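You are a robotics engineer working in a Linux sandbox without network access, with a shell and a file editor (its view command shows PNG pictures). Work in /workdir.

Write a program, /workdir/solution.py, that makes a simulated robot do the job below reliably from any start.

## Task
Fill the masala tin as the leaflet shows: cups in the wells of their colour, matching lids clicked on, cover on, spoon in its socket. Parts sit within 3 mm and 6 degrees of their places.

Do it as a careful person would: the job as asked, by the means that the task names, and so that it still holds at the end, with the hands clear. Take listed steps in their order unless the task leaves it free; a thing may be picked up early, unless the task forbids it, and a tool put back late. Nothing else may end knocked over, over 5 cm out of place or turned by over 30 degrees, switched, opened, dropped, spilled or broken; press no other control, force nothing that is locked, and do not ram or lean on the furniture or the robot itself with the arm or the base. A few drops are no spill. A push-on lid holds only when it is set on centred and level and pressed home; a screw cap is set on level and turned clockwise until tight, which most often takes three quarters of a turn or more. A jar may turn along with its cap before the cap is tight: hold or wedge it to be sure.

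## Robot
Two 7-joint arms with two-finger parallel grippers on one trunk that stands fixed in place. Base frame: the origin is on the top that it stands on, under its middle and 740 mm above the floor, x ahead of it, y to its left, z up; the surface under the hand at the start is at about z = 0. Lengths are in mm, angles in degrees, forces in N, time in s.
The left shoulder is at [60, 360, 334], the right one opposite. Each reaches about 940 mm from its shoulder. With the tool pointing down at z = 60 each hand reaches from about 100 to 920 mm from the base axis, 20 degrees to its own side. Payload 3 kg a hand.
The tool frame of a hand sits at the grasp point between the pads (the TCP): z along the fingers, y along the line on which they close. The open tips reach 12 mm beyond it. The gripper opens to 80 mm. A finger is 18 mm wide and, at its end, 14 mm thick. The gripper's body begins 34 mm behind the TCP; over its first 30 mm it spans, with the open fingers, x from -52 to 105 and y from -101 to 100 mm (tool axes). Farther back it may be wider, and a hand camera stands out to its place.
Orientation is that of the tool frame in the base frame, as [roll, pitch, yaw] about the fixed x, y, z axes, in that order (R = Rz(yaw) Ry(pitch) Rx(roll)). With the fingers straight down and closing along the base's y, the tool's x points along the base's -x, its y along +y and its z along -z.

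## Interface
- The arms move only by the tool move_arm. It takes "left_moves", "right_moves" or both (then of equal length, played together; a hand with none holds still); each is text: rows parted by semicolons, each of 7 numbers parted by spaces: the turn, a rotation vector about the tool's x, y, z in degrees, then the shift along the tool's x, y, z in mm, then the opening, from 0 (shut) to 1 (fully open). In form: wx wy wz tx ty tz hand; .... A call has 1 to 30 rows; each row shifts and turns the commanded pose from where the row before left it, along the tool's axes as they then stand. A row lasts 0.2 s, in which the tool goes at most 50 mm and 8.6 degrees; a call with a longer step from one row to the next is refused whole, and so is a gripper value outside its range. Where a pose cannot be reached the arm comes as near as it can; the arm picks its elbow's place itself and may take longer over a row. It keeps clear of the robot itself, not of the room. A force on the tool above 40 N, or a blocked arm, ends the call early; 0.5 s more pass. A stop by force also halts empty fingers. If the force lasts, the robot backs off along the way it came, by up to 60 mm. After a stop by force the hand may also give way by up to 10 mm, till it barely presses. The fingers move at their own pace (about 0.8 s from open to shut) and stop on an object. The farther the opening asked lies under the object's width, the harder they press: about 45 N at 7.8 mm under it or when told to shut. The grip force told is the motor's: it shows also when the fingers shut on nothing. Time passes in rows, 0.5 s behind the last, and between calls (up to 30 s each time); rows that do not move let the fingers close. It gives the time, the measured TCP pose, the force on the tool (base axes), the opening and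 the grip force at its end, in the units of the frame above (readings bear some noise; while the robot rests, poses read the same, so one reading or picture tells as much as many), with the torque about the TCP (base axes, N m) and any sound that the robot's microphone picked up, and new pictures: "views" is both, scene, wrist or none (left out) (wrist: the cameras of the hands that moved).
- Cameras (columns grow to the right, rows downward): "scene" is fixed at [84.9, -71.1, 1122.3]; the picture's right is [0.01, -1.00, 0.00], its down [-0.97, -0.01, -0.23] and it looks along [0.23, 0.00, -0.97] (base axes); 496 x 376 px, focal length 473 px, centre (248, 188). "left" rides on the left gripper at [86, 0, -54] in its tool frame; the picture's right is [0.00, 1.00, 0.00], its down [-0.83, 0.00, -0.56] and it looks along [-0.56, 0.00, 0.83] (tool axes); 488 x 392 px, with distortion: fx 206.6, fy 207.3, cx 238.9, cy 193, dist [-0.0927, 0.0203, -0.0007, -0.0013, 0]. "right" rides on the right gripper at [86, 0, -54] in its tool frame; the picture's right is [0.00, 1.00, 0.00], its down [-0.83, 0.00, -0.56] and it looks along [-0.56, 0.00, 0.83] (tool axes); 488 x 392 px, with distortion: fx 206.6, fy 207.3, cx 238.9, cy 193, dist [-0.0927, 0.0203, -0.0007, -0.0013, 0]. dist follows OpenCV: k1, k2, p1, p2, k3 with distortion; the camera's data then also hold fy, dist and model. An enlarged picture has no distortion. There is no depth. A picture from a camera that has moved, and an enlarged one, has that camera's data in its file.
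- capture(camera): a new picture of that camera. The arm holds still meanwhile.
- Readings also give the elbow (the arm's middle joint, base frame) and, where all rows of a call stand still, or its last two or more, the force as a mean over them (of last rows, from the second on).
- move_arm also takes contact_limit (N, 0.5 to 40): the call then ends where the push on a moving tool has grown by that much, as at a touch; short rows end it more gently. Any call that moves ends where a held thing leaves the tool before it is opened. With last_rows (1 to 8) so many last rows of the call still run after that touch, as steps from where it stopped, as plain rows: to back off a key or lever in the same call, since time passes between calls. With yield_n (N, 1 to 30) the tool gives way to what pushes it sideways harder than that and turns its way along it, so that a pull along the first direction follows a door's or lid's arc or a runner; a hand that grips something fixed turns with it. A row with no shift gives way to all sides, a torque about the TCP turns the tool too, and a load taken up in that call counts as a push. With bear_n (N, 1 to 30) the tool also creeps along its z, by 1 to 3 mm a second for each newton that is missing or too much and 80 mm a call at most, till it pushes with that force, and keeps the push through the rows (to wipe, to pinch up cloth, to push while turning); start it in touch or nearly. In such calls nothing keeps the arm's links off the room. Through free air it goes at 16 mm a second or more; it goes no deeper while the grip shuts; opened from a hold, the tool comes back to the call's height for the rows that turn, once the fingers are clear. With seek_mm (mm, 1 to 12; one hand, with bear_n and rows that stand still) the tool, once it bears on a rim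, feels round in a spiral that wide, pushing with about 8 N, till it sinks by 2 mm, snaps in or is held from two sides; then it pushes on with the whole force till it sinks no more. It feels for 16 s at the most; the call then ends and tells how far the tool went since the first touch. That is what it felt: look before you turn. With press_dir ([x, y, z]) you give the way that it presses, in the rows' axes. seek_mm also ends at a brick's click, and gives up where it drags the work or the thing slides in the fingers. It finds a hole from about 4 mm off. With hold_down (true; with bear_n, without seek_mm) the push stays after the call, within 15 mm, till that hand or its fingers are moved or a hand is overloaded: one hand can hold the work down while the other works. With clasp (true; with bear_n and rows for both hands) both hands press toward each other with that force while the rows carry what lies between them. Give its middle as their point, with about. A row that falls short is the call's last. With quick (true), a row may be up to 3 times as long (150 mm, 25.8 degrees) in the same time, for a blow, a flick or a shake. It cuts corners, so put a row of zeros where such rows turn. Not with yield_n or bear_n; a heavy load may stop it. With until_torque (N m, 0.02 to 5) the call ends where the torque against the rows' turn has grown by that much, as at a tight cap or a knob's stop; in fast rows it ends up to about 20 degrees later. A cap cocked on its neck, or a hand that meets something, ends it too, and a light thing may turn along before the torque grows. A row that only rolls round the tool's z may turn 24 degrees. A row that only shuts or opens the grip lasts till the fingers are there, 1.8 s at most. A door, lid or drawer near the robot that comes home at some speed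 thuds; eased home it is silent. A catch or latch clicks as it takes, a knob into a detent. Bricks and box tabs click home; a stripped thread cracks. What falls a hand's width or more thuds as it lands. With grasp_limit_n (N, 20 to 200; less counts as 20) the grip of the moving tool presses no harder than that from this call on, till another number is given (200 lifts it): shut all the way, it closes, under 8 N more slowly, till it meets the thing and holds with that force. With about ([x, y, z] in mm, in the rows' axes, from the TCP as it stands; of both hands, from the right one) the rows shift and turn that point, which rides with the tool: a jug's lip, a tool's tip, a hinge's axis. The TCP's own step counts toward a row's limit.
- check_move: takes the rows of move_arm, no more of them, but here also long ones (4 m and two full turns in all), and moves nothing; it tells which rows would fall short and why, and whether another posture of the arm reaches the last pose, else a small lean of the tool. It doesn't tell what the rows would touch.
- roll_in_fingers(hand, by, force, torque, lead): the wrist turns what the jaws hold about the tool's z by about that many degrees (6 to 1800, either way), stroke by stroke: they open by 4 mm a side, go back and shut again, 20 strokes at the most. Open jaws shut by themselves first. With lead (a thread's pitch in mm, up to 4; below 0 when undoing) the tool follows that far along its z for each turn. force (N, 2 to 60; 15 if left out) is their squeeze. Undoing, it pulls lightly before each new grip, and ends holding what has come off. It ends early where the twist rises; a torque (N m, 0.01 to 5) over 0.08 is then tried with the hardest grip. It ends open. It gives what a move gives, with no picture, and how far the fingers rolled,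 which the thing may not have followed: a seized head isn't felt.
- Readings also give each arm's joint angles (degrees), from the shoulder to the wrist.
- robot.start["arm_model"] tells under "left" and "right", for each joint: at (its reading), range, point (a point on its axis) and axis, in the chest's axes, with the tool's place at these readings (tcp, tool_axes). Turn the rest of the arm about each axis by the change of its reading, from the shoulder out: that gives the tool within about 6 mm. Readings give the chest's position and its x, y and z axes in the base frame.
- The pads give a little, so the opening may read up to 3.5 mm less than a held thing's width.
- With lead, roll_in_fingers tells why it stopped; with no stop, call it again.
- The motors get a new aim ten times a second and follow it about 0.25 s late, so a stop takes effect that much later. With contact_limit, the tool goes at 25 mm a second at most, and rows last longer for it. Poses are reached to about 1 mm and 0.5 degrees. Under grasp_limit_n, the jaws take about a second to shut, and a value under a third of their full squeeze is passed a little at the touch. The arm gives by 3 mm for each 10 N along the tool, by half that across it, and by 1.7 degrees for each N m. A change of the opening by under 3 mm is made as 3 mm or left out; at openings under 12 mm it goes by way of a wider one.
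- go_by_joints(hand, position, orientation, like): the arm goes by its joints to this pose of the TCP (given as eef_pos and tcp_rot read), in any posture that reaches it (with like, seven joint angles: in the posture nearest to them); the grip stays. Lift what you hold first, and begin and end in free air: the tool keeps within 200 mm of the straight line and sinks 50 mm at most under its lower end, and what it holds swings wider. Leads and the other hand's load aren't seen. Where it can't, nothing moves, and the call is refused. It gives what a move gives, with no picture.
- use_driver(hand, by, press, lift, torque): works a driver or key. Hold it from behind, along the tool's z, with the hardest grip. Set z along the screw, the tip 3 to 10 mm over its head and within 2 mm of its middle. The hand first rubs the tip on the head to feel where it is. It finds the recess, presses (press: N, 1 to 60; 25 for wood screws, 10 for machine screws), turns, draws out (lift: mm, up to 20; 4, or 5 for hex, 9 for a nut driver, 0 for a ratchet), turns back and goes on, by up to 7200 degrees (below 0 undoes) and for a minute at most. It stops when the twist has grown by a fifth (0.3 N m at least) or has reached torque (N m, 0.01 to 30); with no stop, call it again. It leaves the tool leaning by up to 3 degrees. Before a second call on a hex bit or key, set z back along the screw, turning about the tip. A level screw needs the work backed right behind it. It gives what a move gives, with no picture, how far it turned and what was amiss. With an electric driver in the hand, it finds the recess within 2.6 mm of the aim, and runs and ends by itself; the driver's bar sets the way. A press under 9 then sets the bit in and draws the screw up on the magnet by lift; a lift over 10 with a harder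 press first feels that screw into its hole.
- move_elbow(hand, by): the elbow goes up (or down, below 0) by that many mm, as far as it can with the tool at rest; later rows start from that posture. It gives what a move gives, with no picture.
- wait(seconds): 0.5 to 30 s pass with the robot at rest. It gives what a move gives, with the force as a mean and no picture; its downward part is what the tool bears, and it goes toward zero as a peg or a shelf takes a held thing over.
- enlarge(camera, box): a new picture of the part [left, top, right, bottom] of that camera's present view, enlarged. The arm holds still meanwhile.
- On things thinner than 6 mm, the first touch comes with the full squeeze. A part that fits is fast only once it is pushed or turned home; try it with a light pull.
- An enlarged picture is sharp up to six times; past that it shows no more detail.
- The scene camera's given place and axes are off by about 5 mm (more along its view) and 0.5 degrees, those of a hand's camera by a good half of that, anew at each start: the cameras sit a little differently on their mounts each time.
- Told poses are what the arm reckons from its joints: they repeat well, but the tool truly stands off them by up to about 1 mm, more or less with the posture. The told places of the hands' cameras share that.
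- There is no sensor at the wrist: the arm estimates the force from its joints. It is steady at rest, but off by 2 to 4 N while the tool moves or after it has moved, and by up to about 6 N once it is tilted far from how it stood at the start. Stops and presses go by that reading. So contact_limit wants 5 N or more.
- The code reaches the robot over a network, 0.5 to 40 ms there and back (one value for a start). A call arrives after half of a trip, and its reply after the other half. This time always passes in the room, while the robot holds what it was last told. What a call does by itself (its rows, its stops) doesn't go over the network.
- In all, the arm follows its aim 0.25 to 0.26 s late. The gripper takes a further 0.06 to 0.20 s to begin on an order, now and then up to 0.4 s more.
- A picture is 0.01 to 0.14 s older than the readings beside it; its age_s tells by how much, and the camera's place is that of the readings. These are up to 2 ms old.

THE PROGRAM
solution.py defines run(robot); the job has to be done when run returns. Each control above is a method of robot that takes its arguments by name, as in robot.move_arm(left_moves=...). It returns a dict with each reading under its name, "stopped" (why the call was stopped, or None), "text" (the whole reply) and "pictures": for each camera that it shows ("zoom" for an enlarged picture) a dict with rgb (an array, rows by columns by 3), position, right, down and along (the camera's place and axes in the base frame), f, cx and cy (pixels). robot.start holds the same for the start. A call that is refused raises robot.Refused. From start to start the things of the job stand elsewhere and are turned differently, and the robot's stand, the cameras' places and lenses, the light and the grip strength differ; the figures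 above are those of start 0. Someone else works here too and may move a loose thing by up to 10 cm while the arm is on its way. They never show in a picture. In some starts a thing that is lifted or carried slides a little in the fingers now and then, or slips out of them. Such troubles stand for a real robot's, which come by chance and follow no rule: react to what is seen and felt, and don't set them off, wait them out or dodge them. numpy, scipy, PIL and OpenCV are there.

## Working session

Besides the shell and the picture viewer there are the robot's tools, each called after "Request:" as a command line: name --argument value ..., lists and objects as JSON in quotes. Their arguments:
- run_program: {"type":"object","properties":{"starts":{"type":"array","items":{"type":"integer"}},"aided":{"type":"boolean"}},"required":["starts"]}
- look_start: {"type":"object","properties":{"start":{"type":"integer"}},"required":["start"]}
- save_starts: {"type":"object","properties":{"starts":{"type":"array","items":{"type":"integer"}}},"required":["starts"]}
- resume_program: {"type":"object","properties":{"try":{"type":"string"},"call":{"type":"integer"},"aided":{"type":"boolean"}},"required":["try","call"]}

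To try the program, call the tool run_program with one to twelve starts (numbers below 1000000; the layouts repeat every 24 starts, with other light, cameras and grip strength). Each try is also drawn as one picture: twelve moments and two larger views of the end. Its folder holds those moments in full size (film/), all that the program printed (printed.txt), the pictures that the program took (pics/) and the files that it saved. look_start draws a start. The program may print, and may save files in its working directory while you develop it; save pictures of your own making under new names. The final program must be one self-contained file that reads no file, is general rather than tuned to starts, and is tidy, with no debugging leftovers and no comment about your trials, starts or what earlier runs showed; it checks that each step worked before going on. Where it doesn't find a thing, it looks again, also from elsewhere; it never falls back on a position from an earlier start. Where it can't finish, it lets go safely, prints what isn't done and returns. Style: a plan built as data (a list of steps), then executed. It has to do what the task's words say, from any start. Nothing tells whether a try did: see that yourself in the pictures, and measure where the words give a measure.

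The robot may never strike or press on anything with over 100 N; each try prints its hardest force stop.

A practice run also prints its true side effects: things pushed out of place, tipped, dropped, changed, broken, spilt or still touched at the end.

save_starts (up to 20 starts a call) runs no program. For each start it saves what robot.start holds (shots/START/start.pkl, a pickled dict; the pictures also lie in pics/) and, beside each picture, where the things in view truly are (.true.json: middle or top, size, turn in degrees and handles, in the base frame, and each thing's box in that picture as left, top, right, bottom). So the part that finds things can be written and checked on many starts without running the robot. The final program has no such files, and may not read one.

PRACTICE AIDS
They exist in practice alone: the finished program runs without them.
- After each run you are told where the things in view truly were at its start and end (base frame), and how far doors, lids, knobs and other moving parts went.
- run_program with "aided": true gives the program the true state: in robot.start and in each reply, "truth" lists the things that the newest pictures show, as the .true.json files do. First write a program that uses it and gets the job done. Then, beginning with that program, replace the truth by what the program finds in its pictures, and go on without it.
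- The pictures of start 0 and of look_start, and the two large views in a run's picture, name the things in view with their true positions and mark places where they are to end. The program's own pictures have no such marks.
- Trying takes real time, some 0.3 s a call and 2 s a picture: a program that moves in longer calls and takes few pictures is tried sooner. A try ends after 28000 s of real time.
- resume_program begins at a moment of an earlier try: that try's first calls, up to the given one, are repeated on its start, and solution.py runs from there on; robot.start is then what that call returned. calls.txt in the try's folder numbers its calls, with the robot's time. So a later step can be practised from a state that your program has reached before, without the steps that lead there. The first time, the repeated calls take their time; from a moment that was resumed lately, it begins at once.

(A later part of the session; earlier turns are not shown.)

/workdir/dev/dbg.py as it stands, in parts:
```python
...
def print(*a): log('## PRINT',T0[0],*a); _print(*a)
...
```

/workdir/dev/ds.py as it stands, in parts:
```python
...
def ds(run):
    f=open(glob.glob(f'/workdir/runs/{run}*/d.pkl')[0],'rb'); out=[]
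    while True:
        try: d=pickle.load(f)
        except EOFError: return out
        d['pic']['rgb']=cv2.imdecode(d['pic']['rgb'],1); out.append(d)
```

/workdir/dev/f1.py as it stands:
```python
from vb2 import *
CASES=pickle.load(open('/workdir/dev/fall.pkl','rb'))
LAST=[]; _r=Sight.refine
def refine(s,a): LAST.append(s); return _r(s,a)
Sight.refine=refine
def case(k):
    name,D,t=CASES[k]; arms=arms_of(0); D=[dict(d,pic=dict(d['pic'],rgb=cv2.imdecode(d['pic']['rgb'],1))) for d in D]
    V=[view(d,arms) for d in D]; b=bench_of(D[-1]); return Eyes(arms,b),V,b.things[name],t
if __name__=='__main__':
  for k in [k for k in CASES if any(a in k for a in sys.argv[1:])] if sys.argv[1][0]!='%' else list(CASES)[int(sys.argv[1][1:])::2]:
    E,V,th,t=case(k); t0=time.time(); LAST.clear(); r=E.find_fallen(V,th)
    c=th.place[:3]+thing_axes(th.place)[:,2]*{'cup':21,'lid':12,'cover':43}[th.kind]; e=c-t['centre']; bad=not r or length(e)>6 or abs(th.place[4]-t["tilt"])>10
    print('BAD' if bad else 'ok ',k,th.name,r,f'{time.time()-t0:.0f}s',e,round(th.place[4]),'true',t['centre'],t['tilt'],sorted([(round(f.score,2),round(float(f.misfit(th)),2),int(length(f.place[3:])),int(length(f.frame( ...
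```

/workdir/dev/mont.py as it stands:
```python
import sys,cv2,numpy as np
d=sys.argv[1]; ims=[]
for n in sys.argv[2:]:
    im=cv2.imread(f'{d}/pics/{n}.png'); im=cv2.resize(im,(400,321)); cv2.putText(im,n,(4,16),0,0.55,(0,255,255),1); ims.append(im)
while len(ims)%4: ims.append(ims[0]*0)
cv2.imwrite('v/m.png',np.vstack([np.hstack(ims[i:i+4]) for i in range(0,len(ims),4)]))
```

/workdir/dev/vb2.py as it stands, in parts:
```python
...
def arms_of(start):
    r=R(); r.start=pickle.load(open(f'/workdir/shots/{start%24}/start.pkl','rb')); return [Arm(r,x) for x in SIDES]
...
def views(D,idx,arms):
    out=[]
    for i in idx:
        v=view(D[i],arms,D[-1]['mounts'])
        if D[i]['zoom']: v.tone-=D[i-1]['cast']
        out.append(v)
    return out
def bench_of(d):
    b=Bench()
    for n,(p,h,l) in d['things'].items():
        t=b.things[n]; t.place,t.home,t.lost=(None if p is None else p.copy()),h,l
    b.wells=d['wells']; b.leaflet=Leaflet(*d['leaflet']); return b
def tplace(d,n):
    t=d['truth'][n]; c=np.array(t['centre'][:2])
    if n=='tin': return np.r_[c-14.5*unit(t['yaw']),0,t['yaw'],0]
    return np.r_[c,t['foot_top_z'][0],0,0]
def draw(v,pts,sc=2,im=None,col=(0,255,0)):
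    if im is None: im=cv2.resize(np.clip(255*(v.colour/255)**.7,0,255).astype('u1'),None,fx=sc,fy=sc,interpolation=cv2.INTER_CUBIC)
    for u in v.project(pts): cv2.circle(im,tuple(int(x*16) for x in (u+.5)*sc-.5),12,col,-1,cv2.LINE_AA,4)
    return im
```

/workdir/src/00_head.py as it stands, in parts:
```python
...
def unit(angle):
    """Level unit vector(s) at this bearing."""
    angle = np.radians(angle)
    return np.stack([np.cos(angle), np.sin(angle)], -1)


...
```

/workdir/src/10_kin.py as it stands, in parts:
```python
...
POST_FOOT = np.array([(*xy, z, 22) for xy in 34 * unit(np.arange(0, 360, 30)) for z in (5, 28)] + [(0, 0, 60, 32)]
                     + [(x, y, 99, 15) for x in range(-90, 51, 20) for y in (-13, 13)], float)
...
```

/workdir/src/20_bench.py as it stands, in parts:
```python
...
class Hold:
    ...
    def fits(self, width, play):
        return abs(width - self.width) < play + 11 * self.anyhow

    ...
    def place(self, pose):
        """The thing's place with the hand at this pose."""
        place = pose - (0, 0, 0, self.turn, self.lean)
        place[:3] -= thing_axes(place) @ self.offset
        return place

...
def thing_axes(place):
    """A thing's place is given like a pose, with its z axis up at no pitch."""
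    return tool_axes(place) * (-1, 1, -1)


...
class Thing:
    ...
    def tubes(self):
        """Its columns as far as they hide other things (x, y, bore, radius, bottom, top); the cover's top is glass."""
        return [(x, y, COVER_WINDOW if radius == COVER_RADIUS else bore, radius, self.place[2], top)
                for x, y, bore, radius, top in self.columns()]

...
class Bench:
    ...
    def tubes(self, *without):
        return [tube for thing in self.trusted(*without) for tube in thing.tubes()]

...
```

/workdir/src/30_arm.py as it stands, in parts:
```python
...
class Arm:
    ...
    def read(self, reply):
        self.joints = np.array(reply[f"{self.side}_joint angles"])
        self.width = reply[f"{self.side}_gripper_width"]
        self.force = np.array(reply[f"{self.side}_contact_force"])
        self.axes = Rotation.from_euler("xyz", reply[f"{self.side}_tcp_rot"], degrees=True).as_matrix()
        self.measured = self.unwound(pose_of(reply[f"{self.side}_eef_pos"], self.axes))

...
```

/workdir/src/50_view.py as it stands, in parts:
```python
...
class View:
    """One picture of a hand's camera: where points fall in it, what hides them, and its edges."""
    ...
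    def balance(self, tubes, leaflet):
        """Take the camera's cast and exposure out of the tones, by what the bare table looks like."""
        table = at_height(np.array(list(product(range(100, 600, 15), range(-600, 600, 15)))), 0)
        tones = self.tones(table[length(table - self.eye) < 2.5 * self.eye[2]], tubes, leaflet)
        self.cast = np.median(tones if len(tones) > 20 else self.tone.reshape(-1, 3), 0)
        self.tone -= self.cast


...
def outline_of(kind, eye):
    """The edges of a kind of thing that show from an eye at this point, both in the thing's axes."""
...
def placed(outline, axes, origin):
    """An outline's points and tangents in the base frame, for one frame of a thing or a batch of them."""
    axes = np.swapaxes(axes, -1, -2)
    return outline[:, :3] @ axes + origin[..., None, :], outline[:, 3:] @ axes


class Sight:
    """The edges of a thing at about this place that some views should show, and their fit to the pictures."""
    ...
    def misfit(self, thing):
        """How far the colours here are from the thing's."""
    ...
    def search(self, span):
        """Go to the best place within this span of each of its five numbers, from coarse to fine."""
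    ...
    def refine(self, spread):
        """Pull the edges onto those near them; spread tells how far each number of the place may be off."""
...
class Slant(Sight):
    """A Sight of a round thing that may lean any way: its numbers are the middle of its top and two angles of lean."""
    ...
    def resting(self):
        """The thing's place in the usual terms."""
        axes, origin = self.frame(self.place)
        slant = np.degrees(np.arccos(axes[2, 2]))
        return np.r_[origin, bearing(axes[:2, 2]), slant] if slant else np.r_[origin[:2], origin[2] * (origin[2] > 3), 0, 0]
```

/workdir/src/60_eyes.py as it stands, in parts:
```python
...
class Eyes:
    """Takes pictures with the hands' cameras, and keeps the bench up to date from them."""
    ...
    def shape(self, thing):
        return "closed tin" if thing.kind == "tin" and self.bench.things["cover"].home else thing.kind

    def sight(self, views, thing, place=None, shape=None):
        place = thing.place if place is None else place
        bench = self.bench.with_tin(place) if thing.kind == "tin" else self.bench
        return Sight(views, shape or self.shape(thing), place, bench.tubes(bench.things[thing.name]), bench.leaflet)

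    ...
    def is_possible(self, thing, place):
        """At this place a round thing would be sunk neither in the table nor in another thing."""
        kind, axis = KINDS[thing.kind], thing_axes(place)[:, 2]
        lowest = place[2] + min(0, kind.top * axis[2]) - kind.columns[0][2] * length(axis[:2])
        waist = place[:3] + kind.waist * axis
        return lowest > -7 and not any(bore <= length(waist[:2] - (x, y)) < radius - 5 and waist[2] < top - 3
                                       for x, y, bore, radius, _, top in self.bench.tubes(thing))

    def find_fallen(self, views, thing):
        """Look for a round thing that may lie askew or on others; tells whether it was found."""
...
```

Request:
run_program --starts '[201,193,197]' --aided true

```text
start 201: the program ran to its end; ended at 857 s after 562 calls; force stops 0; side effects: none; picture: runs/039_start201/film.png
truly, at the start (base frame, mm): masala tin base middle [355.0, -235.0, 18.0], turned -90.0 degrees; masala cup middle [518.0, 1.0, 21.0], turned -86.0 degrees; turmeric cup middle [165.0, -161.0, 21.0], turned -84.0 degrees; chilli cup middle [439.0, 146.0, 21.0], turned 135.0 degrees; fennel cup middle [409.0, -28.0, 21.0], turned -62.0 degrees; mustard cup middle [105.0, 216.0, 21.0], turned -101.0 degrees; cumin cup middle [603.0, 149.0, 21.0], turned 177.0 degrees; coriander cup middle [299.0, 246.0, 21.0], turned -87.0 degrees; masala tin cover middle [478.0, -559.0, 43.0], turned 169.0 degrees; spice spoon middle [510.0, -247.0, 6.0], turned -163.0 degrees; masala lid middle [242.0, -529.0, 12.0], turned 97.0 degrees; turmeric lid middle [482.0, 235.0, 12.0], turned -117.0 degrees; chilli lid middle [260.0, 119.0, 12.0], turned 136.0 degrees; fennel lid middle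 [229.0, -421.0, 12.0], turned -73.0 degrees; mustard lid middle [286.0, -16.0, 12.0], turned -31.0 degrees; cumin lid middle [87.0, -171.0, 12.0], turned -113.0 degrees
truly, at the end (base frame, mm): masala tin base middle [355.0, -235.0, 18.0], turned -90.0 degrees; masala cup middle [356.0, -222.0, 25.0], turned -83.0 degrees; turmeric cup middle [424.0, -221.0, 25.0], turned -129.0 degrees; chilli cup middle [389.0, -280.0, 25.0], turned 162.0 degrees; fennel cup middle [321.0, -281.0, 25.0], turned -77.0 degrees; mustard cup middle [286.0, -222.0, 25.0], turned -25.0 degrees; cumin cup middle [321.0, -161.0, 25.0], turned -167.0 degrees; coriander cup middle [389.0, -161.0, 25.0], turned -147.0 degrees; masala tin cover middle [356.0, -221.0, 59.0], turned 169.0 degrees; spice spoon middle [356.0, -353.0, 57.0], turned -93.0 degrees; masala lid middle [356.0, -222.0, 52.0], turned -97.0 degrees; turmeric lid middle [424.0, -221.0, 52.0], turned -117.0 degrees; chilli lid middle [389.0, -280.0, 52.0], turned 137.0 degrees; fennel lid middle [321.0, -281.0, 52.0], turned -59.0 degrees; mustard lid middle [286.0, -222.0, 52.0], turned -30.0 degrees; cumin lid middle [321.0, -161.0, 52.0], turned -113.0 degrees
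masala cup into its well: the masala cup slipped
chilli cup into its well: the chilli cup slipped
The masala tin is filled and closed.

start 193: the program ran to its end; ended at 1245 s after 892 calls; force stops 0; side effects: none; picture: runs/039_start193/film.png
truly, at the start (base frame, mm): masala tin base middle [304.0, 63.0, 18.0], turned -90.0 degrees; masala cup middle [48.0, 190.0, 21.0], turned 140.0 degrees; turmeric cup middle [241.0, 424.0, 21.0], turned 65.0 degrees; chilli cup middle [233.0, 539.0, 21.0], turned -100.0 degrees; fennel cup middle [262.0, 249.0, 21.0], turned -133.0 degrees; mustard cup middle [509.0, 172.0, 21.0], turned 92.0 degrees; cumin cup middle [500.0, 258.0, 21.0], turned -143.0 degrees; coriander cup middle [409.0, 357.0, 21.0], turned -103.0 degrees; masala tin cover middle [404.0, -199.0, 43.0], turned -92.0 degrees; spice spoon middle [491.0, 57.0, 6.0], turned -161.0 degrees; masala lid middle [99.0, -145.0, 12.0], turned -23.0 degrees; turmeric lid middle [313.0, 334.0, 12.0], turned -114.0 degrees; chilli lid middle [104.0, 37.0, 12.0], turned -43.0 degrees; mustard lid middle [342.0, 530.0, 12.0], turned -58.0 degrees; cumin lid middle [237.0, -292.0, 12.0], turned 38.0 degrees; leaflet middle [664.0, 62.0, 133.0], turned -91.0 degrees
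truly, at the end (base frame, mm): masala tin base middle [304.0, 63.0, 18.0], turned -90.0 degrees; masala cup middle [305.0, 76.0, 25.0], turned 49.0 degrees; turmeric cup middle [372.0, 78.0, 25.0], turned -69.0 degrees; chilli cup middle [338.0, 17.0, 25.0], turned -116.0 degrees; fennel cup middle [270.0, 19.0, 25.0], turned 167.0 degrees; mustard cup middle [236.0, 79.0, 25.0], turned 136.0 degrees; cumin cup middle [269.0, 138.0, 25.0], turned -128.0 degrees; coriander cup middle [338.0, 137.0, 25.0], turned -163.0 degrees; masala tin cover middle [304.0, 78.0, 59.0], turned -92.0 degrees; spice spoon middle [304.0, -54.0, 57.0], turned -90.0 degrees; masala lid middle [305.0, 76.0, 52.0], turned -24.0 degrees; turmeric lid middle [372.0, 78.0, 52.0], turned -114.0 degrees; chilli lid middle [338.0, 17.0, 52.0], turned -42.0 degrees; fennel lid middle [270.0, 19.0, 52.0], turned -169.0 degrees; mustard lid middle [236.0, 79.0, 52.0], turned -59.0 degrees; cumin lid middle [269.0, 138.0, 52.0], turned 53.0 degrees
cumin lid onto its cup: no room to take the cumin lid that way
spoon into its socket: the spoon wouldn't go home
spoon into its socket: the spoon wouldn't go home
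The masala tin is filled and closed.

start 197: the program ran to its end; ended at 879 s after 610 calls; force stops 1, the hardest at 62 N; side effects: none; picture: runs/039_start197/film.png
truly, at the start (base frame, mm): masala tin base middle [344.0, 97.0, 18.0], turned -90.0 degrees; masala cup middle [554.0, 447.0, 21.0], turned -94.0 degrees; turmeric cup middle [118.0, 121.0, 21.0], turned 73.0 degrees; chilli cup middle [287.0, 281.0, 21.0], turned -175.0 degrees; fennel cup middle [458.0, 480.0, 21.0], turned 112.0 degrees; mustard cup middle [463.0, 560.0, 21.0], turned 17.0 degrees; cumin cup middle [509.0, 344.0, 21.0], turned 95.0 degrees; coriander cup middle [176.0, 425.0, 21.0], turned -49.0 degrees; masala tin cover middle [429.0, -240.0, 43.0], turned -161.0 degrees; spice spoon middle [506.0, 68.0, 6.0], turned -172.0 degrees; masala lid middle [115.0, -187.0, 12.0], turned 59.0 degrees; turmeric lid middle [315.0, 434.0, 12.0], turned 158.0 degrees; chilli lid middle [72.0, 206.0, 12.0], turned -140.0 degrees; fennel lid middle [195.0, -352.0, 12.0], turned -139.0 degrees; mustard lid middle [290.0, 541.0, 12.0], turned -163.0 degrees; cumin lid middle [92.0, 11.0, 12.0], turned -23.0 degrees
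truly, at the end (base frame, mm): masala tin base middle [344.0, 98.0, 18.0], turned -90.0 degrees; masala cup middle [344.0, 111.0, 25.0], turned -96.0 degrees; turmeric cup middle [413.0, 112.0, 25.0], turned 132.0 degrees; chilli cup middle [379.0, 52.0, 25.0], turned -175.0 degrees; fennel cup middle [308.0, 53.0, 25.0], turned 35.0 degrees; mustard cup middle [275.0, 112.0, 25.0], turned 61.0 degrees; cumin cup middle [308.0, 171.0, 25.0], turned 124.0 degrees; coriander cup middle [379.0, 171.0, 25.0], turned -124.0 degrees; masala tin cover middle [345.0, 112.0, 59.0], turned -161.0 degrees; spice spoon middle [344.0, -20.0, 57.0], turned -89.0 degrees; masala lid middle [344.0, 111.0, 52.0], turned 73.0 degrees; turmeric lid middle [413.0, 112.0, 52.0], turned 173.0 degrees; chilli lid middle [379.0, 52.0, 52.0], turned -94.0 degrees; fennel lid middle [308.0, 53.0, 52.0], turned -124.0 degrees; mustard lid middle [275.0, 112.0, 52.0], turned -147.0 degrees; cumin lid middle [308.0, 171.0, 52.0], turned -53.0 degrees
The masala tin is filled and closed.
```

```bash
cd /workdir; grep -n -B7 -A4 "above 40\|force on the tool rose\|62\.[0-9] N\|stopped.* N" runs/039_start197/log.txt | grep -v "changed by as much" | cut -c1-330 | head -40; echo ......; awk '/STEP spoon into/{f=1} f' runs/039_start193/log.txt | sed 's/\["stopped in row.*changed by as much.*/STOP/; s/{.contact_limit.: \([0-9.]*\)}/cl\1/' | grep -v "^ *pic" | cut -c1-170 | head -90
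```

```text
670-      pic 126
671-    in hand False [0.89, 0.63, 0.63] [-0.3,-0.0,0.9,0.0,-0.2] err [-1.3 -0.1  1.6] tilt 0
672-    confirm tin True 0.68 0.00 by [0.8,0.1,0.0,-0.7] err [ 0.5 -1.6  0. ] tilt 0
673-      l move 769.10 [275.2,110.5,101.7,330.2,-0.1] F [1.7,1.0,-1.4] w 13.40  
674-      l move 770.90 [275.9,110.0,75.8,330.2,-0.1] F [-0.3,-0.1,-0.7] w 13.40 {'contact_limit': 8.0} 
675-      l move 771.60 [275.3,111.5,74.2,330.8,-0.1] F [0.7,0.9,-2.0] w 13.40  
677:      l move 774.40 [275.1,111.1,62.2,330.8,0.1] F [0.5,-1.0,0.6] w 13.40 {'bear_n': 28} ['heard: snap', 'stopped in row 3 (left hand): the force on the tool passed its limit at 62 N (the readings are from after the stop); the commanded pose is now the measured one']
678-#  lower True dz -1.05 dxy [-0.2,-0.0] snap True
679-      l move 776.00 [275.1,111.1,62.2,330.7,-0.0] F [0.4,-0.3,0.3] w 22.50  
680-      l move 777.10 [275.4,111.1,103.5,330.7,0.0] F [-0.2,-0.6,-0.6] w 22.50  
681-      pic 127
......
# STEP spoon into its socket 793.30
#  take spoon right [528.2,-350.2,6.0,360.2,0.0] lean 0.00 turn 0.00 h 360.24 merit 51.76 to [450.0,-25.7,205.7,450.0,-45.0]
      r move 794.60 [303.4,75.5,120.6,435.0,0.5] F [1.0,0.5,0.3] w 46.00  
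      r go_b 796.50 [527.5,-351.5,103.9,360.2,0.2] F [-0.4,0.7,0.7] w 46.00  
    confirm spoon True 0.77 0.13 by [1.2,0.0,0.0,0.1] err [ 0.9 -0.1  0. ] tilt 90.0 yaw -72.0
      r move 797.80 [530.4,-348.5,104.2,360.1,0.0] F [-0.8,1.2,0.3] w 46.00  
      r move 800.70 [529.8,-348.5,44.4,360.1,0.0] F [-0.6,0.8,1.3] w 46.00 cl8.0 
    confirm spoon True 0.75 0.14 by [-1.1,-0.3,0.0,-0.3] err [-0.2 -0.5  0. ] tilt 90.0 yaw -72.0
      r move 802.60 [528.9,-349.1,13.9,360.0,0.0] F [0.0,1.1,0.5] w 46.00 cl8.0 
      r move 803.80 [528.9,-349.1,13.9,360.1,0.0] F [0.1,1.2,0.7] w 10.50  
      r move 804.90 [529.9,-348.4,78.2,360.1,0.0] F [-0.6,-0.1,-0.1] w 10.50  
      r move 809.30 [449.9,-23.6,204.1,449.9,-45.0] F [0.2,-0.9,0.2] w 10.50  
      l move 811.30 [339.6,500.0,599.5,384.9,-0.1] F [0.4,1.8,0.3] w 53.10  
      l go_b 813.70 [449.6,70.7,286.6,450.1,45.1] F [0.2,1.9,1.3] w 53.10  
    in hand False [0.42, 0.39, 0.38] [1.5,-0.1,0.4,0.0,-0.5] err [0.3 0.2 0.4] tilt 45.0 yaw 90.0
      l move 818.10 [450.9,16.0,235.0,449.9,44.6] F [-0.4,2.7,2.3] w 53.10 cl8.0 
      l move 819.40 [451.0,16.2,235.0,450.0,44.3] F [1.6,0.7,0.2] w 21.40  
      r move 820.60 [449.7,-23.8,203.9,449.9,-44.9] F [0.2,-1.4,0.0] w 46.40  
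      r move 822.50 [449.8,-116.2,296.2,449.9,-44.9] F [-0.4,-0.1,0.7] w 46.40  
      r move 823.60 [449.3,-115.7,346.8,449.9,-44.8] F [-0.6,-0.8,-0.8] w 46.40  
      r go_b 825.80 [482.5,-262.1,204.0,411.0,-2.9] F [-1.0,1.3,0.3] w 46.40  
      r go_b 828.80 [340.5,-500.0,600.4,335.0,-0.1] F [0.7,0.6,-0.1] w 46.40  
      l move 835.50 [316.9,-48.1,195.5,286.7,4.3] F [-0.3,1.6,0.1] w 21.40  
      l move 836.70 [303.0,-54.5,191.7,269.8,0.0] F [0.9,2.3,0.6] w 21.40  
    in hand False [0.38, 0.61, 0.53] [-0.2,-1.9,-0.7,0.0,-0.7] err [ 0.8 -1.  -1. ] tilt 1.0 yaw -91.0
    confirm tin True 0.78 0.00 by [1.1,2.9,0.0,0.4] err [1.2 1.9 0. ] tilt 0
      l move 837.80 [304.9,-51.5,191.6,269.7,0.7] F [-1.4,0.1,1.4] w 21.40  
      l move 840.70 [304.9,-50.9,135.8,269.6,0.7] F [1.1,2.8,0.0] w 21.40 cl8.0 
      l move 841.50 [305.0,-50.9,136.0,269.7,0.7] F [1.0,2.9,0.0] w 21.40  
      l move 843.80 [305.8,-51.5,126.5,269.7,0.7] F [0.8,2.9,0.7] w 21.40 cl6 STOP
      l move 844.60 [305.3,-51.2,135.1,270.1,0.4] F [0.5,4.1,1.6] w 21.40  
      l move 845.40 [307.5,-51.2,134.6,270.0,0.5] F [0.2,1.5,0.9] w 21.40 cl8.0 
      l move 846.10 [307.6,-51.3,135.7,270.0,0.5] F [0.9,0.3,1.8] w 21.40  
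      l move 848.30 [308.0,-51.5,126.5,270.0,0.5] F [-0.4,0.8,0.0] w 21.40 cl6 STOP
      l move 849.00 [307.9,-51.6,134.7,269.6,0.6] F [2.0,2.1,-1.8] w 21.40  
      l move 849.80 [306.7,-49.7,135.1,269.7,0.6] F [0.3,3.2,0.1] w 21.40 cl8.0 
      l move 850.50 [306.5,-48.8,134.8,269.7,0.6] F [1.6,1.9,-0.1] w 21.40  
      l move 852.80 [306.7,-49.4,126.5,269.7,0.6] F [0.9,2.2,1.3] w 21.40 cl6 STOP
      l move 853.60 [306.5,-49.3,135.0,269.7,0.6] F [0.1,0.8,0.0] w 21.40  
      l move 854.30 [305.0,-48.9,135.1,269.7,0.6] F [0.2,1.9,0.3] w 21.40 cl8.0 
      l move 855.10 [304.1,-49.5,135.0,269.7,0.6] F [1.8,2.0,-1.0] w 21.40  
      l move 857.30 [304.4,-49.8,126.3,269.7,0.6] F [0.2,1.5,0.4] w 21.40 cl6 STOP
      l move 858.00 [304.1,-49.7,135.5,269.7,0.6] F [0.3,0.6,-0.2] w 21.40  
      l move 858.80 [303.0,-51.4,135.4,269.7,0.6] F [-0.1,1.2,1.0] w 21.40 cl8.0 
      l move 859.50 [303.0,-51.2,135.3,270.0,0.3] F [-0.7,1.5,1.2] w 21.40  
      l move 861.80 [303.3,-52.3,126.5,270.1,0.3] F [1.0,2.6,1.1] w 21.40 cl6 STOP
      l move 862.60 [302.6,-51.2,135.1,270.0,0.3] F [-0.9,2.3,0.2] w 21.40  
      l move 863.30 [303.9,-53.6,134.7,270.0,0.3] F [0.3,2.9,-0.5] w 21.40 cl8.0 
      l move 864.10 [304.7,-53.0,135.8,270.0,0.3] F [1.1,2.7,-0.2] w 21.40  
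      l move 866.40 [304.6,-53.5,126.5,270.0,0.3] F [-0.9,0.4,1.7] w 21.40 cl6 STOP
      l move 867.10 [304.4,-52.5,135.0,270.0,0.3] F [0.3,-0.1,0.9] w 21.40  
      l move 867.80 [306.8,-52.5,134.7,270.0,0.3] F [0.1,-0.3,0.1] w 21.40 cl8.0 
      l move 868.60 [307.2,-53.4,135.7,269.5,0.8] F [0.9,0.7,-0.3] w 21.40  
      l move 870.90 [306.6,-54.3,126.3,269.5,0.8] F [-1.1,1.8,1.3] w 21.40 cl6 STOP
      l move 871.60 [306.2,-53.4,135.2,269.5,0.8] F [1.0,2.1,0.6] w 21.40  
#  lower False dz 40.02 dxy [0.7,-2.0] snap True
      l move 873.40 [305.3,-52.1,189.8,269.6,0.8] F [0.3,2.0,0.4] w 21.40  
    in hand False [0.92, 0.61, 0.53] [-0.4,0.5,-0.3,0.0,-0.1] err [ 0.7 -2.5 -1.2] tilt 4.0 yaw -91.0
    confirm tin True 0.79 0.00 by [-0.1,-0.1,0.0,0.1] err [1.  1.8 0. ] tilt 0
      l move 874.40 [305.3,-52.2,190.2,269.5,0.8] F [-0.8,2.6,0.6] w 21.40  
      l move 877.20 [305.8,-53.0,135.1,269.5,0.8] F [-0.3,1.0,0.9] w 21.40 cl8.0 
      l move 877.90 [305.3,-51.9,136.4,269.5,0.8] F [-0.3,-0.1,-0.1] w 21.40  
      l move 880.30 [305.6,-52.7,126.5,269.5,0.8] F [1.0,1.8,1.4] w 21.40 cl6 STOP
      l move 881.00 [305.3,-52.0,134.8,269.5,0.8] F [2.4,0.3,-0.1] w 21.40  
      l move 881.70 [307.8,-51.7,135.7,269.6,0.8] F [0.7,-0.3,0.6] w 21.40 cl8.0 
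      l move 882.50 [308.2,-52.7,136.0,269.5,0.8] F [-0.4,1.7,-0.1] w 21.40  
      l move 884.80 [308.0,-52.4,126.4,269.5,0.8] F [-0.7,1.7,0.3] w 21.40 cl6 STOP
      l move 885.60 [307.7,-52.3,134.9,269.5,0.8] F [0.1,2.2,-0.8] w 21.40  
      l move 886.30 [306.9,-50.8,135.2,269.5,0.8] F [0.1,0.5,-2.2] w 21.40 cl8.0 
      l move 887.10 [307.0,-50.6,136.1,269.5,0.3] F [0.3,0.7,0.1] w 21.40  
      l move 889.40 [307.0,-50.0,126.6,269.5,0.3] F [0.2,2.2,1.6] w 21.40 cl6 STOP
      l move 890.10 [307.0,-49.9,135.0,269.5,0.3] F [-0.3,0.9,-1.1] w 21.40  
      l move 890.90 [305.3,-49.9,135.3,269.5,0.4] F [1.1,1.3,0.0] w 21.40 cl8.0 
      l move 891.60 [304.5,-50.7,135.2,269.5,0.8] F [-1.5,0.5,-1.4] w 21.40  
      l move 893.90 [304.4,-50.6,126.4,269.5,0.8] F [0.8,1.1,0.6] w 21.40 cl6 STOP
      l move 894.60 [304.1,-50.1,135.5,269.5,0.8] F [0.2,-0.4,0.6] w 21.40  
      l move 895.30 [303.9,-51.6,135.4,269.5,0.8] F [0.7,0.7,-1.3] w 21.40 cl8.0 
      l move 896.40 [302.7,-52.1,136.2,269.9,0.5] F [1.1,0.9,0.3] w 21.40  
      l move 898.90 [303.0,-53.1,126.4,269.9,0.5] F [0.1,1.9,1.6] w 21.40 cl6 STOP
      l move 899.60 [302.7,-52.4,135.5,269.9,0.5] F [1.1,1.6,-0.6] w 21.40  
      l move 900.30 [303.6,-54.2,135.3,269.9,0.5] F [-0.8,1.7,-0.5] w 21.40 cl8.0 
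      l move 901.30 [305.4,-54.4,135.2,269.7,0.7] F [0.6,2.4,0.5] w 21.40  
      l move 903.70 [305.4,-54.5,126.3,269.6,0.7] F [-0.4,0.6,-0.3] w 21.40 cl6 STOP
      l move 904.40 [305.1,-54.0,135.1,269.7,0.6] F [-0.7,-0.1,0.2] w 21.40  
      l move 905.20 [307.3,-53.8,135.1,269.6,0.6] F [-0.6,2.1,-0.6] w 21.40 cl8.0 
      l move 905.90 [306.3,-54.2,136.0,269.6,1.1] F [0.8,1.3,-0.1] w 21.40  
      l move 908.30 [306.4,-54.9,126.2,269.6,1.1] F [0.9,3.1,-0.8] w 21.40 cl6 STOP
      l move 909.00 [306.7,-54.6,135.6,269.7,1.1] F [0.6,2.2,0.0] w 21.40  
#  lower False dz 40.12 dxy [0.9,-2.4] snap True
      l move 910.80 [305.6,-53.0,191.0,269.6,1.1] F [1.5,0.1,-0.5] w 21.40  
```

```bash
cd /workdir; for f in runs/03[679]_start*/log.txt; do echo -n "$(echo $f | cut -d/ -f2 | sed s/_start/:/)=$(awk '/STEP spoon into/{f=1} /STEP spoon facing/{f=0} f' $f | grep -c "contact_limit': 6}")  "; done; echo; cat dev/ds.py; awk '/STEP spoon into/{f=1} f' runs/039_start193/log.txt | grep -n "pic\|in hand\|confirm tin\|lower\|PRINT" | cut -c1-150 | head -70
```

```text
036:121=1  036:123=6  036:124=1  036:126=1  036:130=1  036:131=3  037:156=1  037:157=1  037:158=1  037:159=1  037:160=1  037:161=1  037:162=1  037:163=1  037:164=1  037:165=1  037:166=1  037:167=1  039:193=45  039:197=1  039:201=1  
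import pickle,cv2,numpy as np,glob
from mont import mont,save
def ds(run):
    f=open(glob.glob(f'/workdir/runs/{run}*/d.pkl')[0],'rb'); out=[]
    while True:
        try: d=pickle.load(f)
        except EOFError: return out
        d['pic']['rgb']=cv2.imdecode(d['pic']['rgb'],1); out.append(d)
5:      pic 130
6:      pic 131
10:      pic 132
16:      pic 133
17:      pic 134
20:      pic 135
21:      pic 136
22:    in hand False [0.42, 0.39, 0.38] [1.5,-0.1,0.4,0.0,-0.5] err [0.3 0.2 0.4] tilt 45.0 yaw 90.0
32:      pic 137
33:      pic 138
34:    in hand False [0.38, 0.61, 0.53] [-0.2,-1.9,-0.7,0.0,-0.7] err [ 0.8 -1.  -1. ] tilt 1.0 yaw -91.0
35:    confirm tin True 0.78 0.00 by [1.1,2.9,0.0,0.4] err [1.2 1.9 0. ] tilt 0
65:#  lower False dz 40.02 dxy [0.7,-2.0] snap True
67:      pic 139
68:      pic 140
69:    in hand False [0.92, 0.61, 0.53] [-0.4,0.5,-0.3,0.0,-0.1] err [ 0.7 -2.5 -1.2] tilt 4.0 yaw -91.0
70:    confirm tin True 0.79 0.00 by [-0.1,-0.1,0.0,0.1] err [1.  1.8 0. ] tilt 0
100:#  lower False dz 40.12 dxy [0.9,-2.4] snap True
102:      pic 141
103:      pic 142
104:    in hand False [0.92, 0.61, 0.53] [0.0,-1.4,-0.1,0.0,-0.1] err [ 1.  -5.5 -1.1] tilt 6.0 yaw -91.0
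105:    confirm tin True 0.77 0.00 by [0.1,0.1,0.0,-0.0] err [1.1 1.9 0. ] tilt 0
135:#  lower False dz 40.52 dxy [1.0,-2.1] snap True
137:## PRINT 947.70 spoon into its socket: the spoon wouldn't go home
145:      pic 143
147:      pic 144
149:      pic 145
153:      pic 146
155:      pic 147
157:      pic 148
162:      pic 149
163:      pic 150
167:      pic 151
175:      pic 152
176:      pic 153
179:      pic 154
180:      pic 155
181:    in hand False [0.42, 0.37, 0.42] [1.5,0.2,0.2,0.0,-0.9] err [ 0.7 -0.5 -0.1] tilt 45.0 yaw 90.0
190:      pic 156
191:      pic 157
192:    in hand False [0.42, 0.59, 0.54] [0.1,-0.8,-0.2,0.0,-0.3] err [ 0.5 -0.6 -0.8] tilt 1.0 yaw -90.0
193:    confirm tin True 0.78 0.00 by [-0.1,0.0,0.0,0.0] err [1. 2. 0.] tilt 0
223:#  lower False dz 39.71 dxy [0.5,-2.1] snap True
225:      pic 158
226:      pic 159
227:    in hand False [0.89, 0.62, 0.52] [0.3,-0.1,-0.4,0.0,-0.3] err [ 0.8 -2.2 -1.4] tilt 3.0 yaw -90.0
228:    confirm tin True 0.79 0.00 by [-0.0,-0.1,0.0,0.0] err [0.9 1.9 0. ] tilt 0
258:#  lower False dz 39.60 dxy [0.7,-2.5] snap True
260:      pic 160
261:      pic 161
262:    in hand False [0.91, 0.59, 0.53] [-0.9,-0.8,-0.1,0.0,-0.2] err [ 1.2 -4.9 -1.1] tilt 6.0 yaw -90.0
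263:    confirm tin True 0.78 0.00 by [0.2,-0.0,0.0,0.0] err [1.1 1.8 0. ] tilt 0
293:#  lower False dz 40.01 dxy [0.6,-1.3] snap True
295:## PRINT 1141.20 spoon into its socket: the spoon wouldn't go home
303:      pic 162
305:      pic 163
307:      pic 164
311:      pic 165
313:      pic 166
315:      pic 167
320:      pic 168
321:      pic 169
325:      pic 170
333:      pic 171
334:      pic 172
337:      pic 173
338:      pic 174
339:    in hand False [0.41, 0.33, 0.44] [1.2,-0.5,-0.3,0.0,-0.8] err [1.  0.  0.4] tilt 45.0 yaw 91.0
348:      pic 175
349:      pic 176
```

```bash
cd /workdir; mv dev/mont.py dev/mpics.py; grep -ho "save(mont([^)]*)[^)]*)\|mont([a-z]*,[^)]*)" dev/*.py | sort | uniq -c | sort -rn | head -5; ls dev/__pycache__ 2>/dev/null | head; python3 - <<'E'
import marshal,glob,dis
for f in glob.glob('/workdir/dev/__pycache__/mont*.pyc'):
    c=marshal.loads(open(f,'rb').read()[16:])
    for k in c.co_consts:
        if hasattr(k,'co_varnames'): print(k.co_name,k.co_varnames[:k.co_argcount],k.co_consts,k.co_names)
E
```

```text
      5 mont(ims,3)
      4 mont(ims,4)
      2 mont(ims,6)
      2 mont(ims,2)
      1 mont(out,3)
```

```bash
cd /workdir; grep -h "mont(" dev/*.py | head -4 | cut -c1-200; cat > dev/mont.py <<'E'
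import cv2,numpy as np
def mont(ims,n):
    h=max(i.shape[0] for i in ims); w=max(i.shape[1] for i in ims)
    ims=[cv2.copyMakeBorder(i,0,h-i.shape[0],0,w-i.shape[1],0) for i in ims]
    while len(ims)%n: ims.append(ims[0]*0)
    return np.vstack([np.hstack(ims[i:i+n]) for i in range(0,len(ims),n)])
def save(name,im):
    if not isinstance(name,str): name,im=im,name
    cv2.imwrite(f'/workdir/v/{name}.png',im[...,::-1])
E
cat > dev/s1.py <<'E'
from vb2 import *
D=ds('039_start193'); arms=arms_of(193)
print(D[-1]['mounts'])
ims=[]
for i in (137,156):
    vs=views(D,[i,i+1],arms); b=bench_of(D[i]); e=Eyes(arms,b); tin=b.tin
    true=tplace(D[i],'tin'); print('true',true,'before',tin.place)
    for name,use in (('both',vs),('wide',vs[:1]),('zoom',vs[1:])):
        s=e.sight(use,tin).search((8,8,0,4,0)).refine((5,5,0,4,0))
        k=e.sight(use,tin,s.place,shape='socket').refine((2,2,0,0,0))
        print(name,s.place-true,round(s.score,2),'socket',k.place[:2]+132*unit(k.place[3])-true[:2]-132*unit(true[3]),round(k.score,2),round(k.share,2))
    for v in vs:
        o=outline_of('closed tin',(v.eye-true[:3])@thing_axes(true)); im=draw(v,placed(o,thing_axes(true),true[:3])[0],sc=1.6)
        ims.append(im)
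save('m',mont(ims,2))
E
dev/py s1.py
```

```text
if ims: save('a',mont(ims,3))
save('tops',mont(ims,1))
save('hue',mont(ims,2))
save('sp',np.vstack([mont(ims[0::2],2)[:,:976],mont(ims[1::2],2)[:,:976]]))
[array([ 1.2,  1.3, -1.9]), array([-2. ,  0.1, -0.9])]
true [304.   77.5   0.  -90.    0. ] before [304.   76.6   0.  269.7   0. ]
both [  1.2   1.9   0.  360.    0. ] 0.78 socket [1.2 1. ] 0.92 0.72
wide [  1.1   2.1   0.  360.    0. ] 0.74 socket [1.2 1.1] 0.88 0.72
zoom [  1.2   1.9   0.  360.    0. ] 0.84 socket [1.2 1. ] 0.95 0.72
true [304.   77.5   0.  -90.    0. ] before [305.1  79.4   0.  270.1   0. ]
both [  1.    2.    0.  360.1   0. ] 0.78 socket [1.1 1.1] 0.89 0.68
wide [  1.1   2.2   0.  360.1   0. ] 0.74 socket [1.1 1.4] 0.82 0.68
zoom [  0.9   1.9   0.  360.1   0. ] 0.86 socket [1.1 0.9] 0.95 0.68
```

View /workdir/v/m.png

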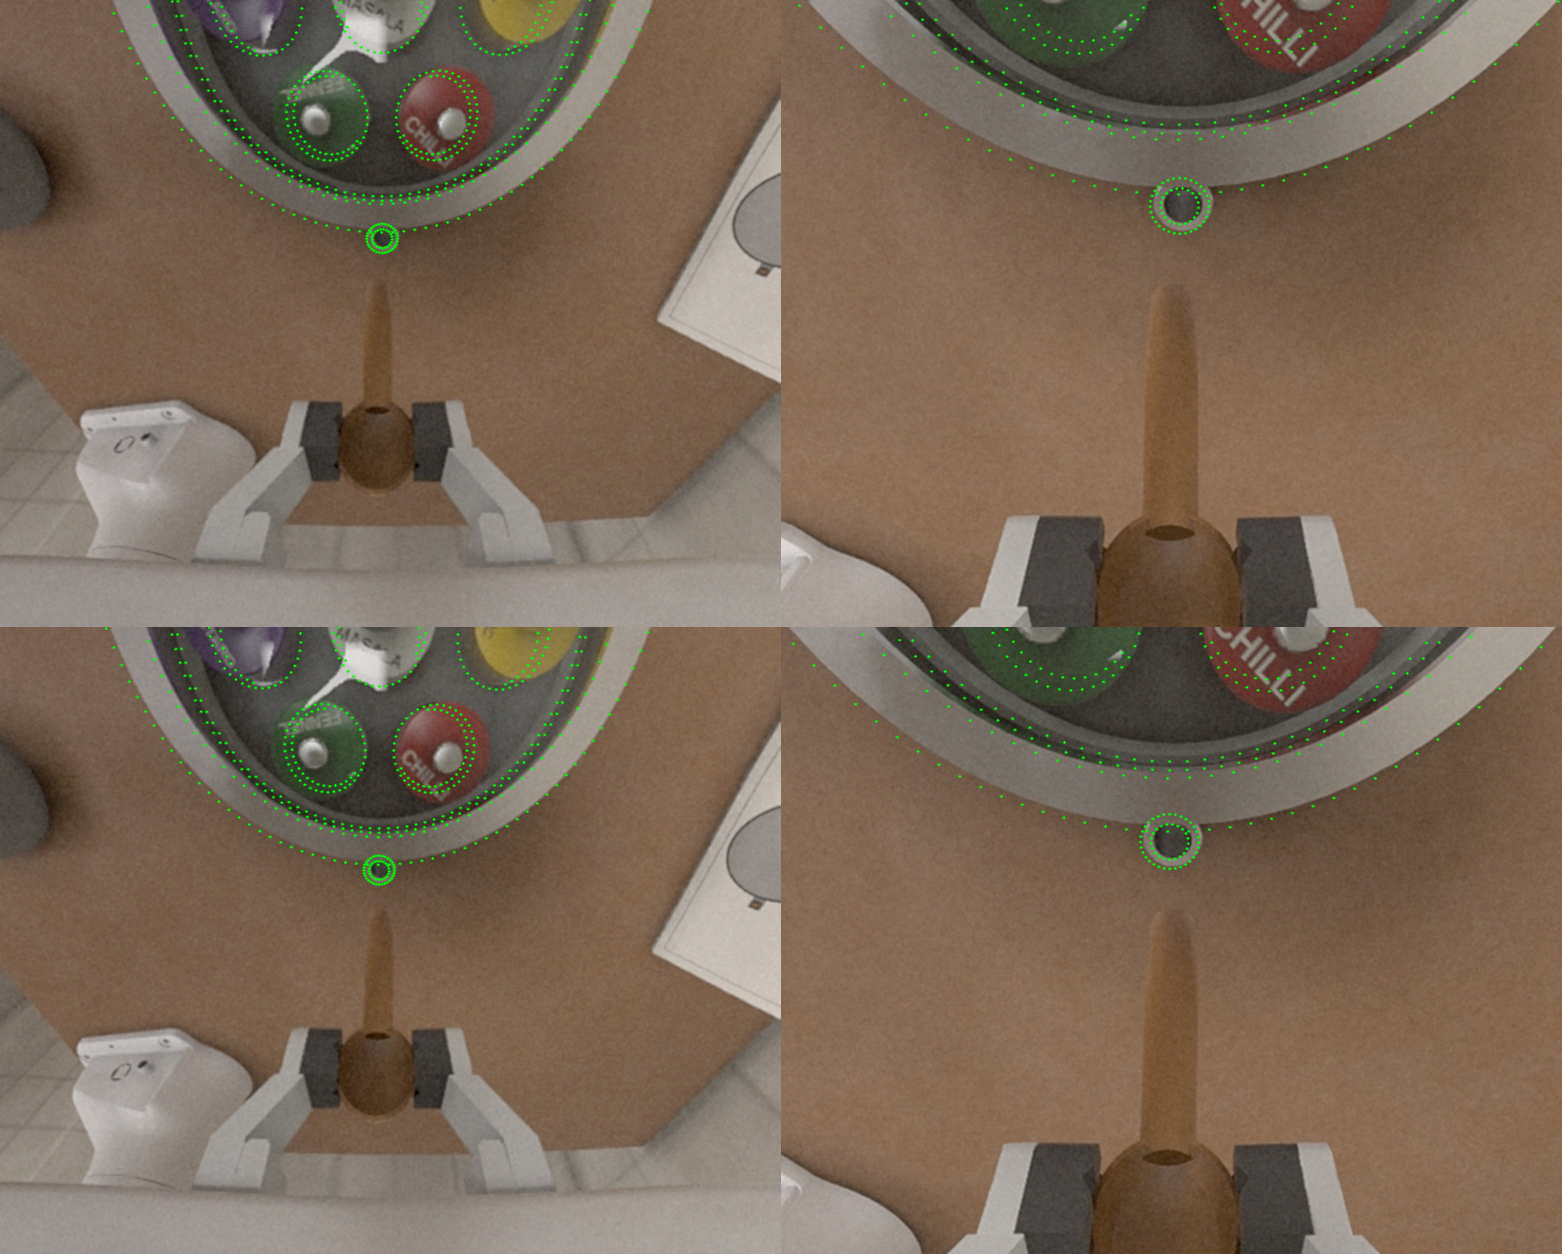

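```bash
cd /workdir; cat runs/038_start201/pics/455_left.json | head -c 700; echo; cat dev/f3.py; cat > dev/s2.py <<'E'
from vb2 import *
import json
D=ds('039_start201'); arms=arms_of(201)
for a,m in zip(arms,D[-1]['mounts']): a.mount=m
d=[x for x in D if x['tag'].startswith('cumin lid')][0]
def load(n,b):
    j=json.load(open(f'/workdir/runs/038_start201/pics/{n}.json')); j['rgb']=cv2.imread(f'/workdir/runs/038_start201/pics/{n}.png')[...,::-1].copy()
    v=View(j,arms[0 if 'left' in n else 1],POST_FOOT); v.colour=j['rgb'].astype('f4'); v.balance(b.tubes(),None); return v
SETS=[('455_left 457_left 459_left 461_left',(240,-25)),('468_right 470_right 472_right 474_right',(240,-25)),('495_right 497_right 499_right 501_right',(230,-30)),('520_left 522_left 524_left 526_left',(230,-30)),('595_left 597_left 599_left 601_left',(220,-30)),('650_left 653_left 655_left 657_left',(180,-30))]
if __name__=='__main__':
  for names,xy in SETS:
    b=bench_of(d); e=Eyes(arms,b); t=b.things['cumin lid']; t.place=np.r_[xy,0,0,0.]; t.lost=True
    vs=[load(n,b) for n in names.split()]
    seen=[]; mf=Sight.misfit
    ip=Eyes.is_possible
    def spy(s,thing,place): r=ip(s,thing,place); seen.append((place,r)); return r
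    Eyes.is_possible=spy
    st=Slant.resting.fget; fits=[]
    Slant.resting=property(lambda s:(fits.append(s),st(s))[1])
    e.find_fallen(vs,t); Eyes.is_possible=ip; Slant.resting=property(st)
    print(names[:8],'->',t.place)
    for f in sorted({id(f):f for f in fits}.values(),key=lambda f:-f.score)[:5]: print('    ',f.resting,round(f.score,2),round(f.misfit(t),2),e.is_possible(t,f.resting))
E
dev/py s2.py
```

```text
{"position": [92.5, -40.4, 223.1], "right": [0.0011, 1.0, 0.0038], "down": [0.8256, -0.0031, 0.5643], "along": [0.5643, 0.0025, -0.8256], "f": 206.6, "cx": 238.9, "cy": 193.0, "fy": 207.3, "dist": [-0.0927, 0.0203, -0.0007, -0.0013, 0], "model": "radial", "age_s": 0.035}
from f1 import *
G=outline_of.__globals__; base=outline_of
C=[case(k) for k in CASES if 'lid' in CASES[k][0] and CASES[k][2]['tilt']>120]
S=[]
for E,V,th,t in C: E.find_fallen(V,th); S.append(th.place[3])
print(len(C))
for zn,zf,r,zp in product((7.5,9.5),(6,7),(19.5,20.5),(0,1)):
    def o(kind,eye):
        if kind=='lid' and eye[2]<0: return np.vstack([halves(LID_RADIUS,zn,eye)[0],halves(LID_RADIUS,zf,eye)[1], circle(r,zp), halves(r+.5, LID_PLUG, eye)[0]])
        return base(kind,eye)
    G['outline_of']=o; out=[]
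    for (E,V,th,t),h in zip(C,S):
        s=Flipped(V,'lid',np.r_[t['centre'],-36*unit(h+90)]).settled(V,(4,4,4,10,10),(4,4,4,10,10)); out.append((s.score,s.resting[4]))
    print(zn,zf,r,zp,np.mean(out,0).round(2).tolist(),np.array(out)[:,1])
455_left -> [ 235.9    7.7   22.5 -125.8  143.2]
     [ 235.9    7.7   22.5 -125.8  143.2] 0.58 0.09 True
     [ 235.9    7.7   22.5 -125.7  143.3] 0.58 0.09 True
     [230.4   0.    9.7  54.6  36.4] 0.52 0.11 True
     [230.4   0.1   9.7  54.7  36.4] 0.52 0.11 True
468_righ -> [ 235.     7.7   23.7 -125.7  142.8]
     [ 235.     7.7   23.7 -125.7  142.8] 0.64 0.09 True
     [229.1   0.3   9.6  47.2  34.8] 0.57 0.11 True
     [ 320.8 -153.8   14.7  -31.     4. ] 0.55 0.07 False
     [ 316.6 -147.2   15.2  -54.8   15.6] 0.48 0.1 False
     [ 277.6 -213.5   28.5   81.4   31.1] 0.48 0.32 False
495_righ -> [226.2   0.1  10.   41.7  36.5]
     [ 233.3    6.5   23.2 -136.5  142.9] 0.67 0.11 True
     [ 233.4    6.5   23.1 -136.5  142.8] 0.67 0.11 True
     [226.2   0.1  10.   41.7  36.5] 0.65 0.12 True
     [226.2   0.1  10.   41.8  36.5] 0.65 0.12 True
520_left -> [222.7 -17.9   9.9  16.   36.4]
     [ 231.8  -15.4   22.8 -165.1  143. ] 0.74 0.09 True
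     [ 231.8  -15.4   22.8 -165.   143. ] 0.74 0.09 True
     [222.7 -17.9   9.9  16.   36.4] 0.71 0.12 True
     [222.6 -17.9   9.9  14.7  36.7] 0.71 0.12 True
     [ 286.  -219.7   46.9  -47.9  179.1] 0.56 0.16 False
595_left -> [188.7 -40.1  10.1 -19.9  36.4]
     [197.6 -43.4  22.7 160.1 142.8] 0.73 0.1 True
     [197.6 -43.4  22.7 160.3 142.7] 0.73 0.1 True
     [188.7 -40.1  10.1 -19.9  36.4] 0.72 0.11 True
     [188.7 -40.1  10.1 -20.5  36.6] 0.72 0.11 True
650_left -> [167.2 -46.5   9.8 -68.9  36.8]
     [170.7 -55.3  22.5 111.5 142.5] 0.73 0.11 True
     [170.7 -55.3  22.5 111.5 142.5] 0.73 0.11 True
     [167.2 -46.5   9.8 -68.9  36.8] 0.7 0.12 True
     [167.2 -46.5   9.8 -68.8  36.9] 0.7 0.12 True
```

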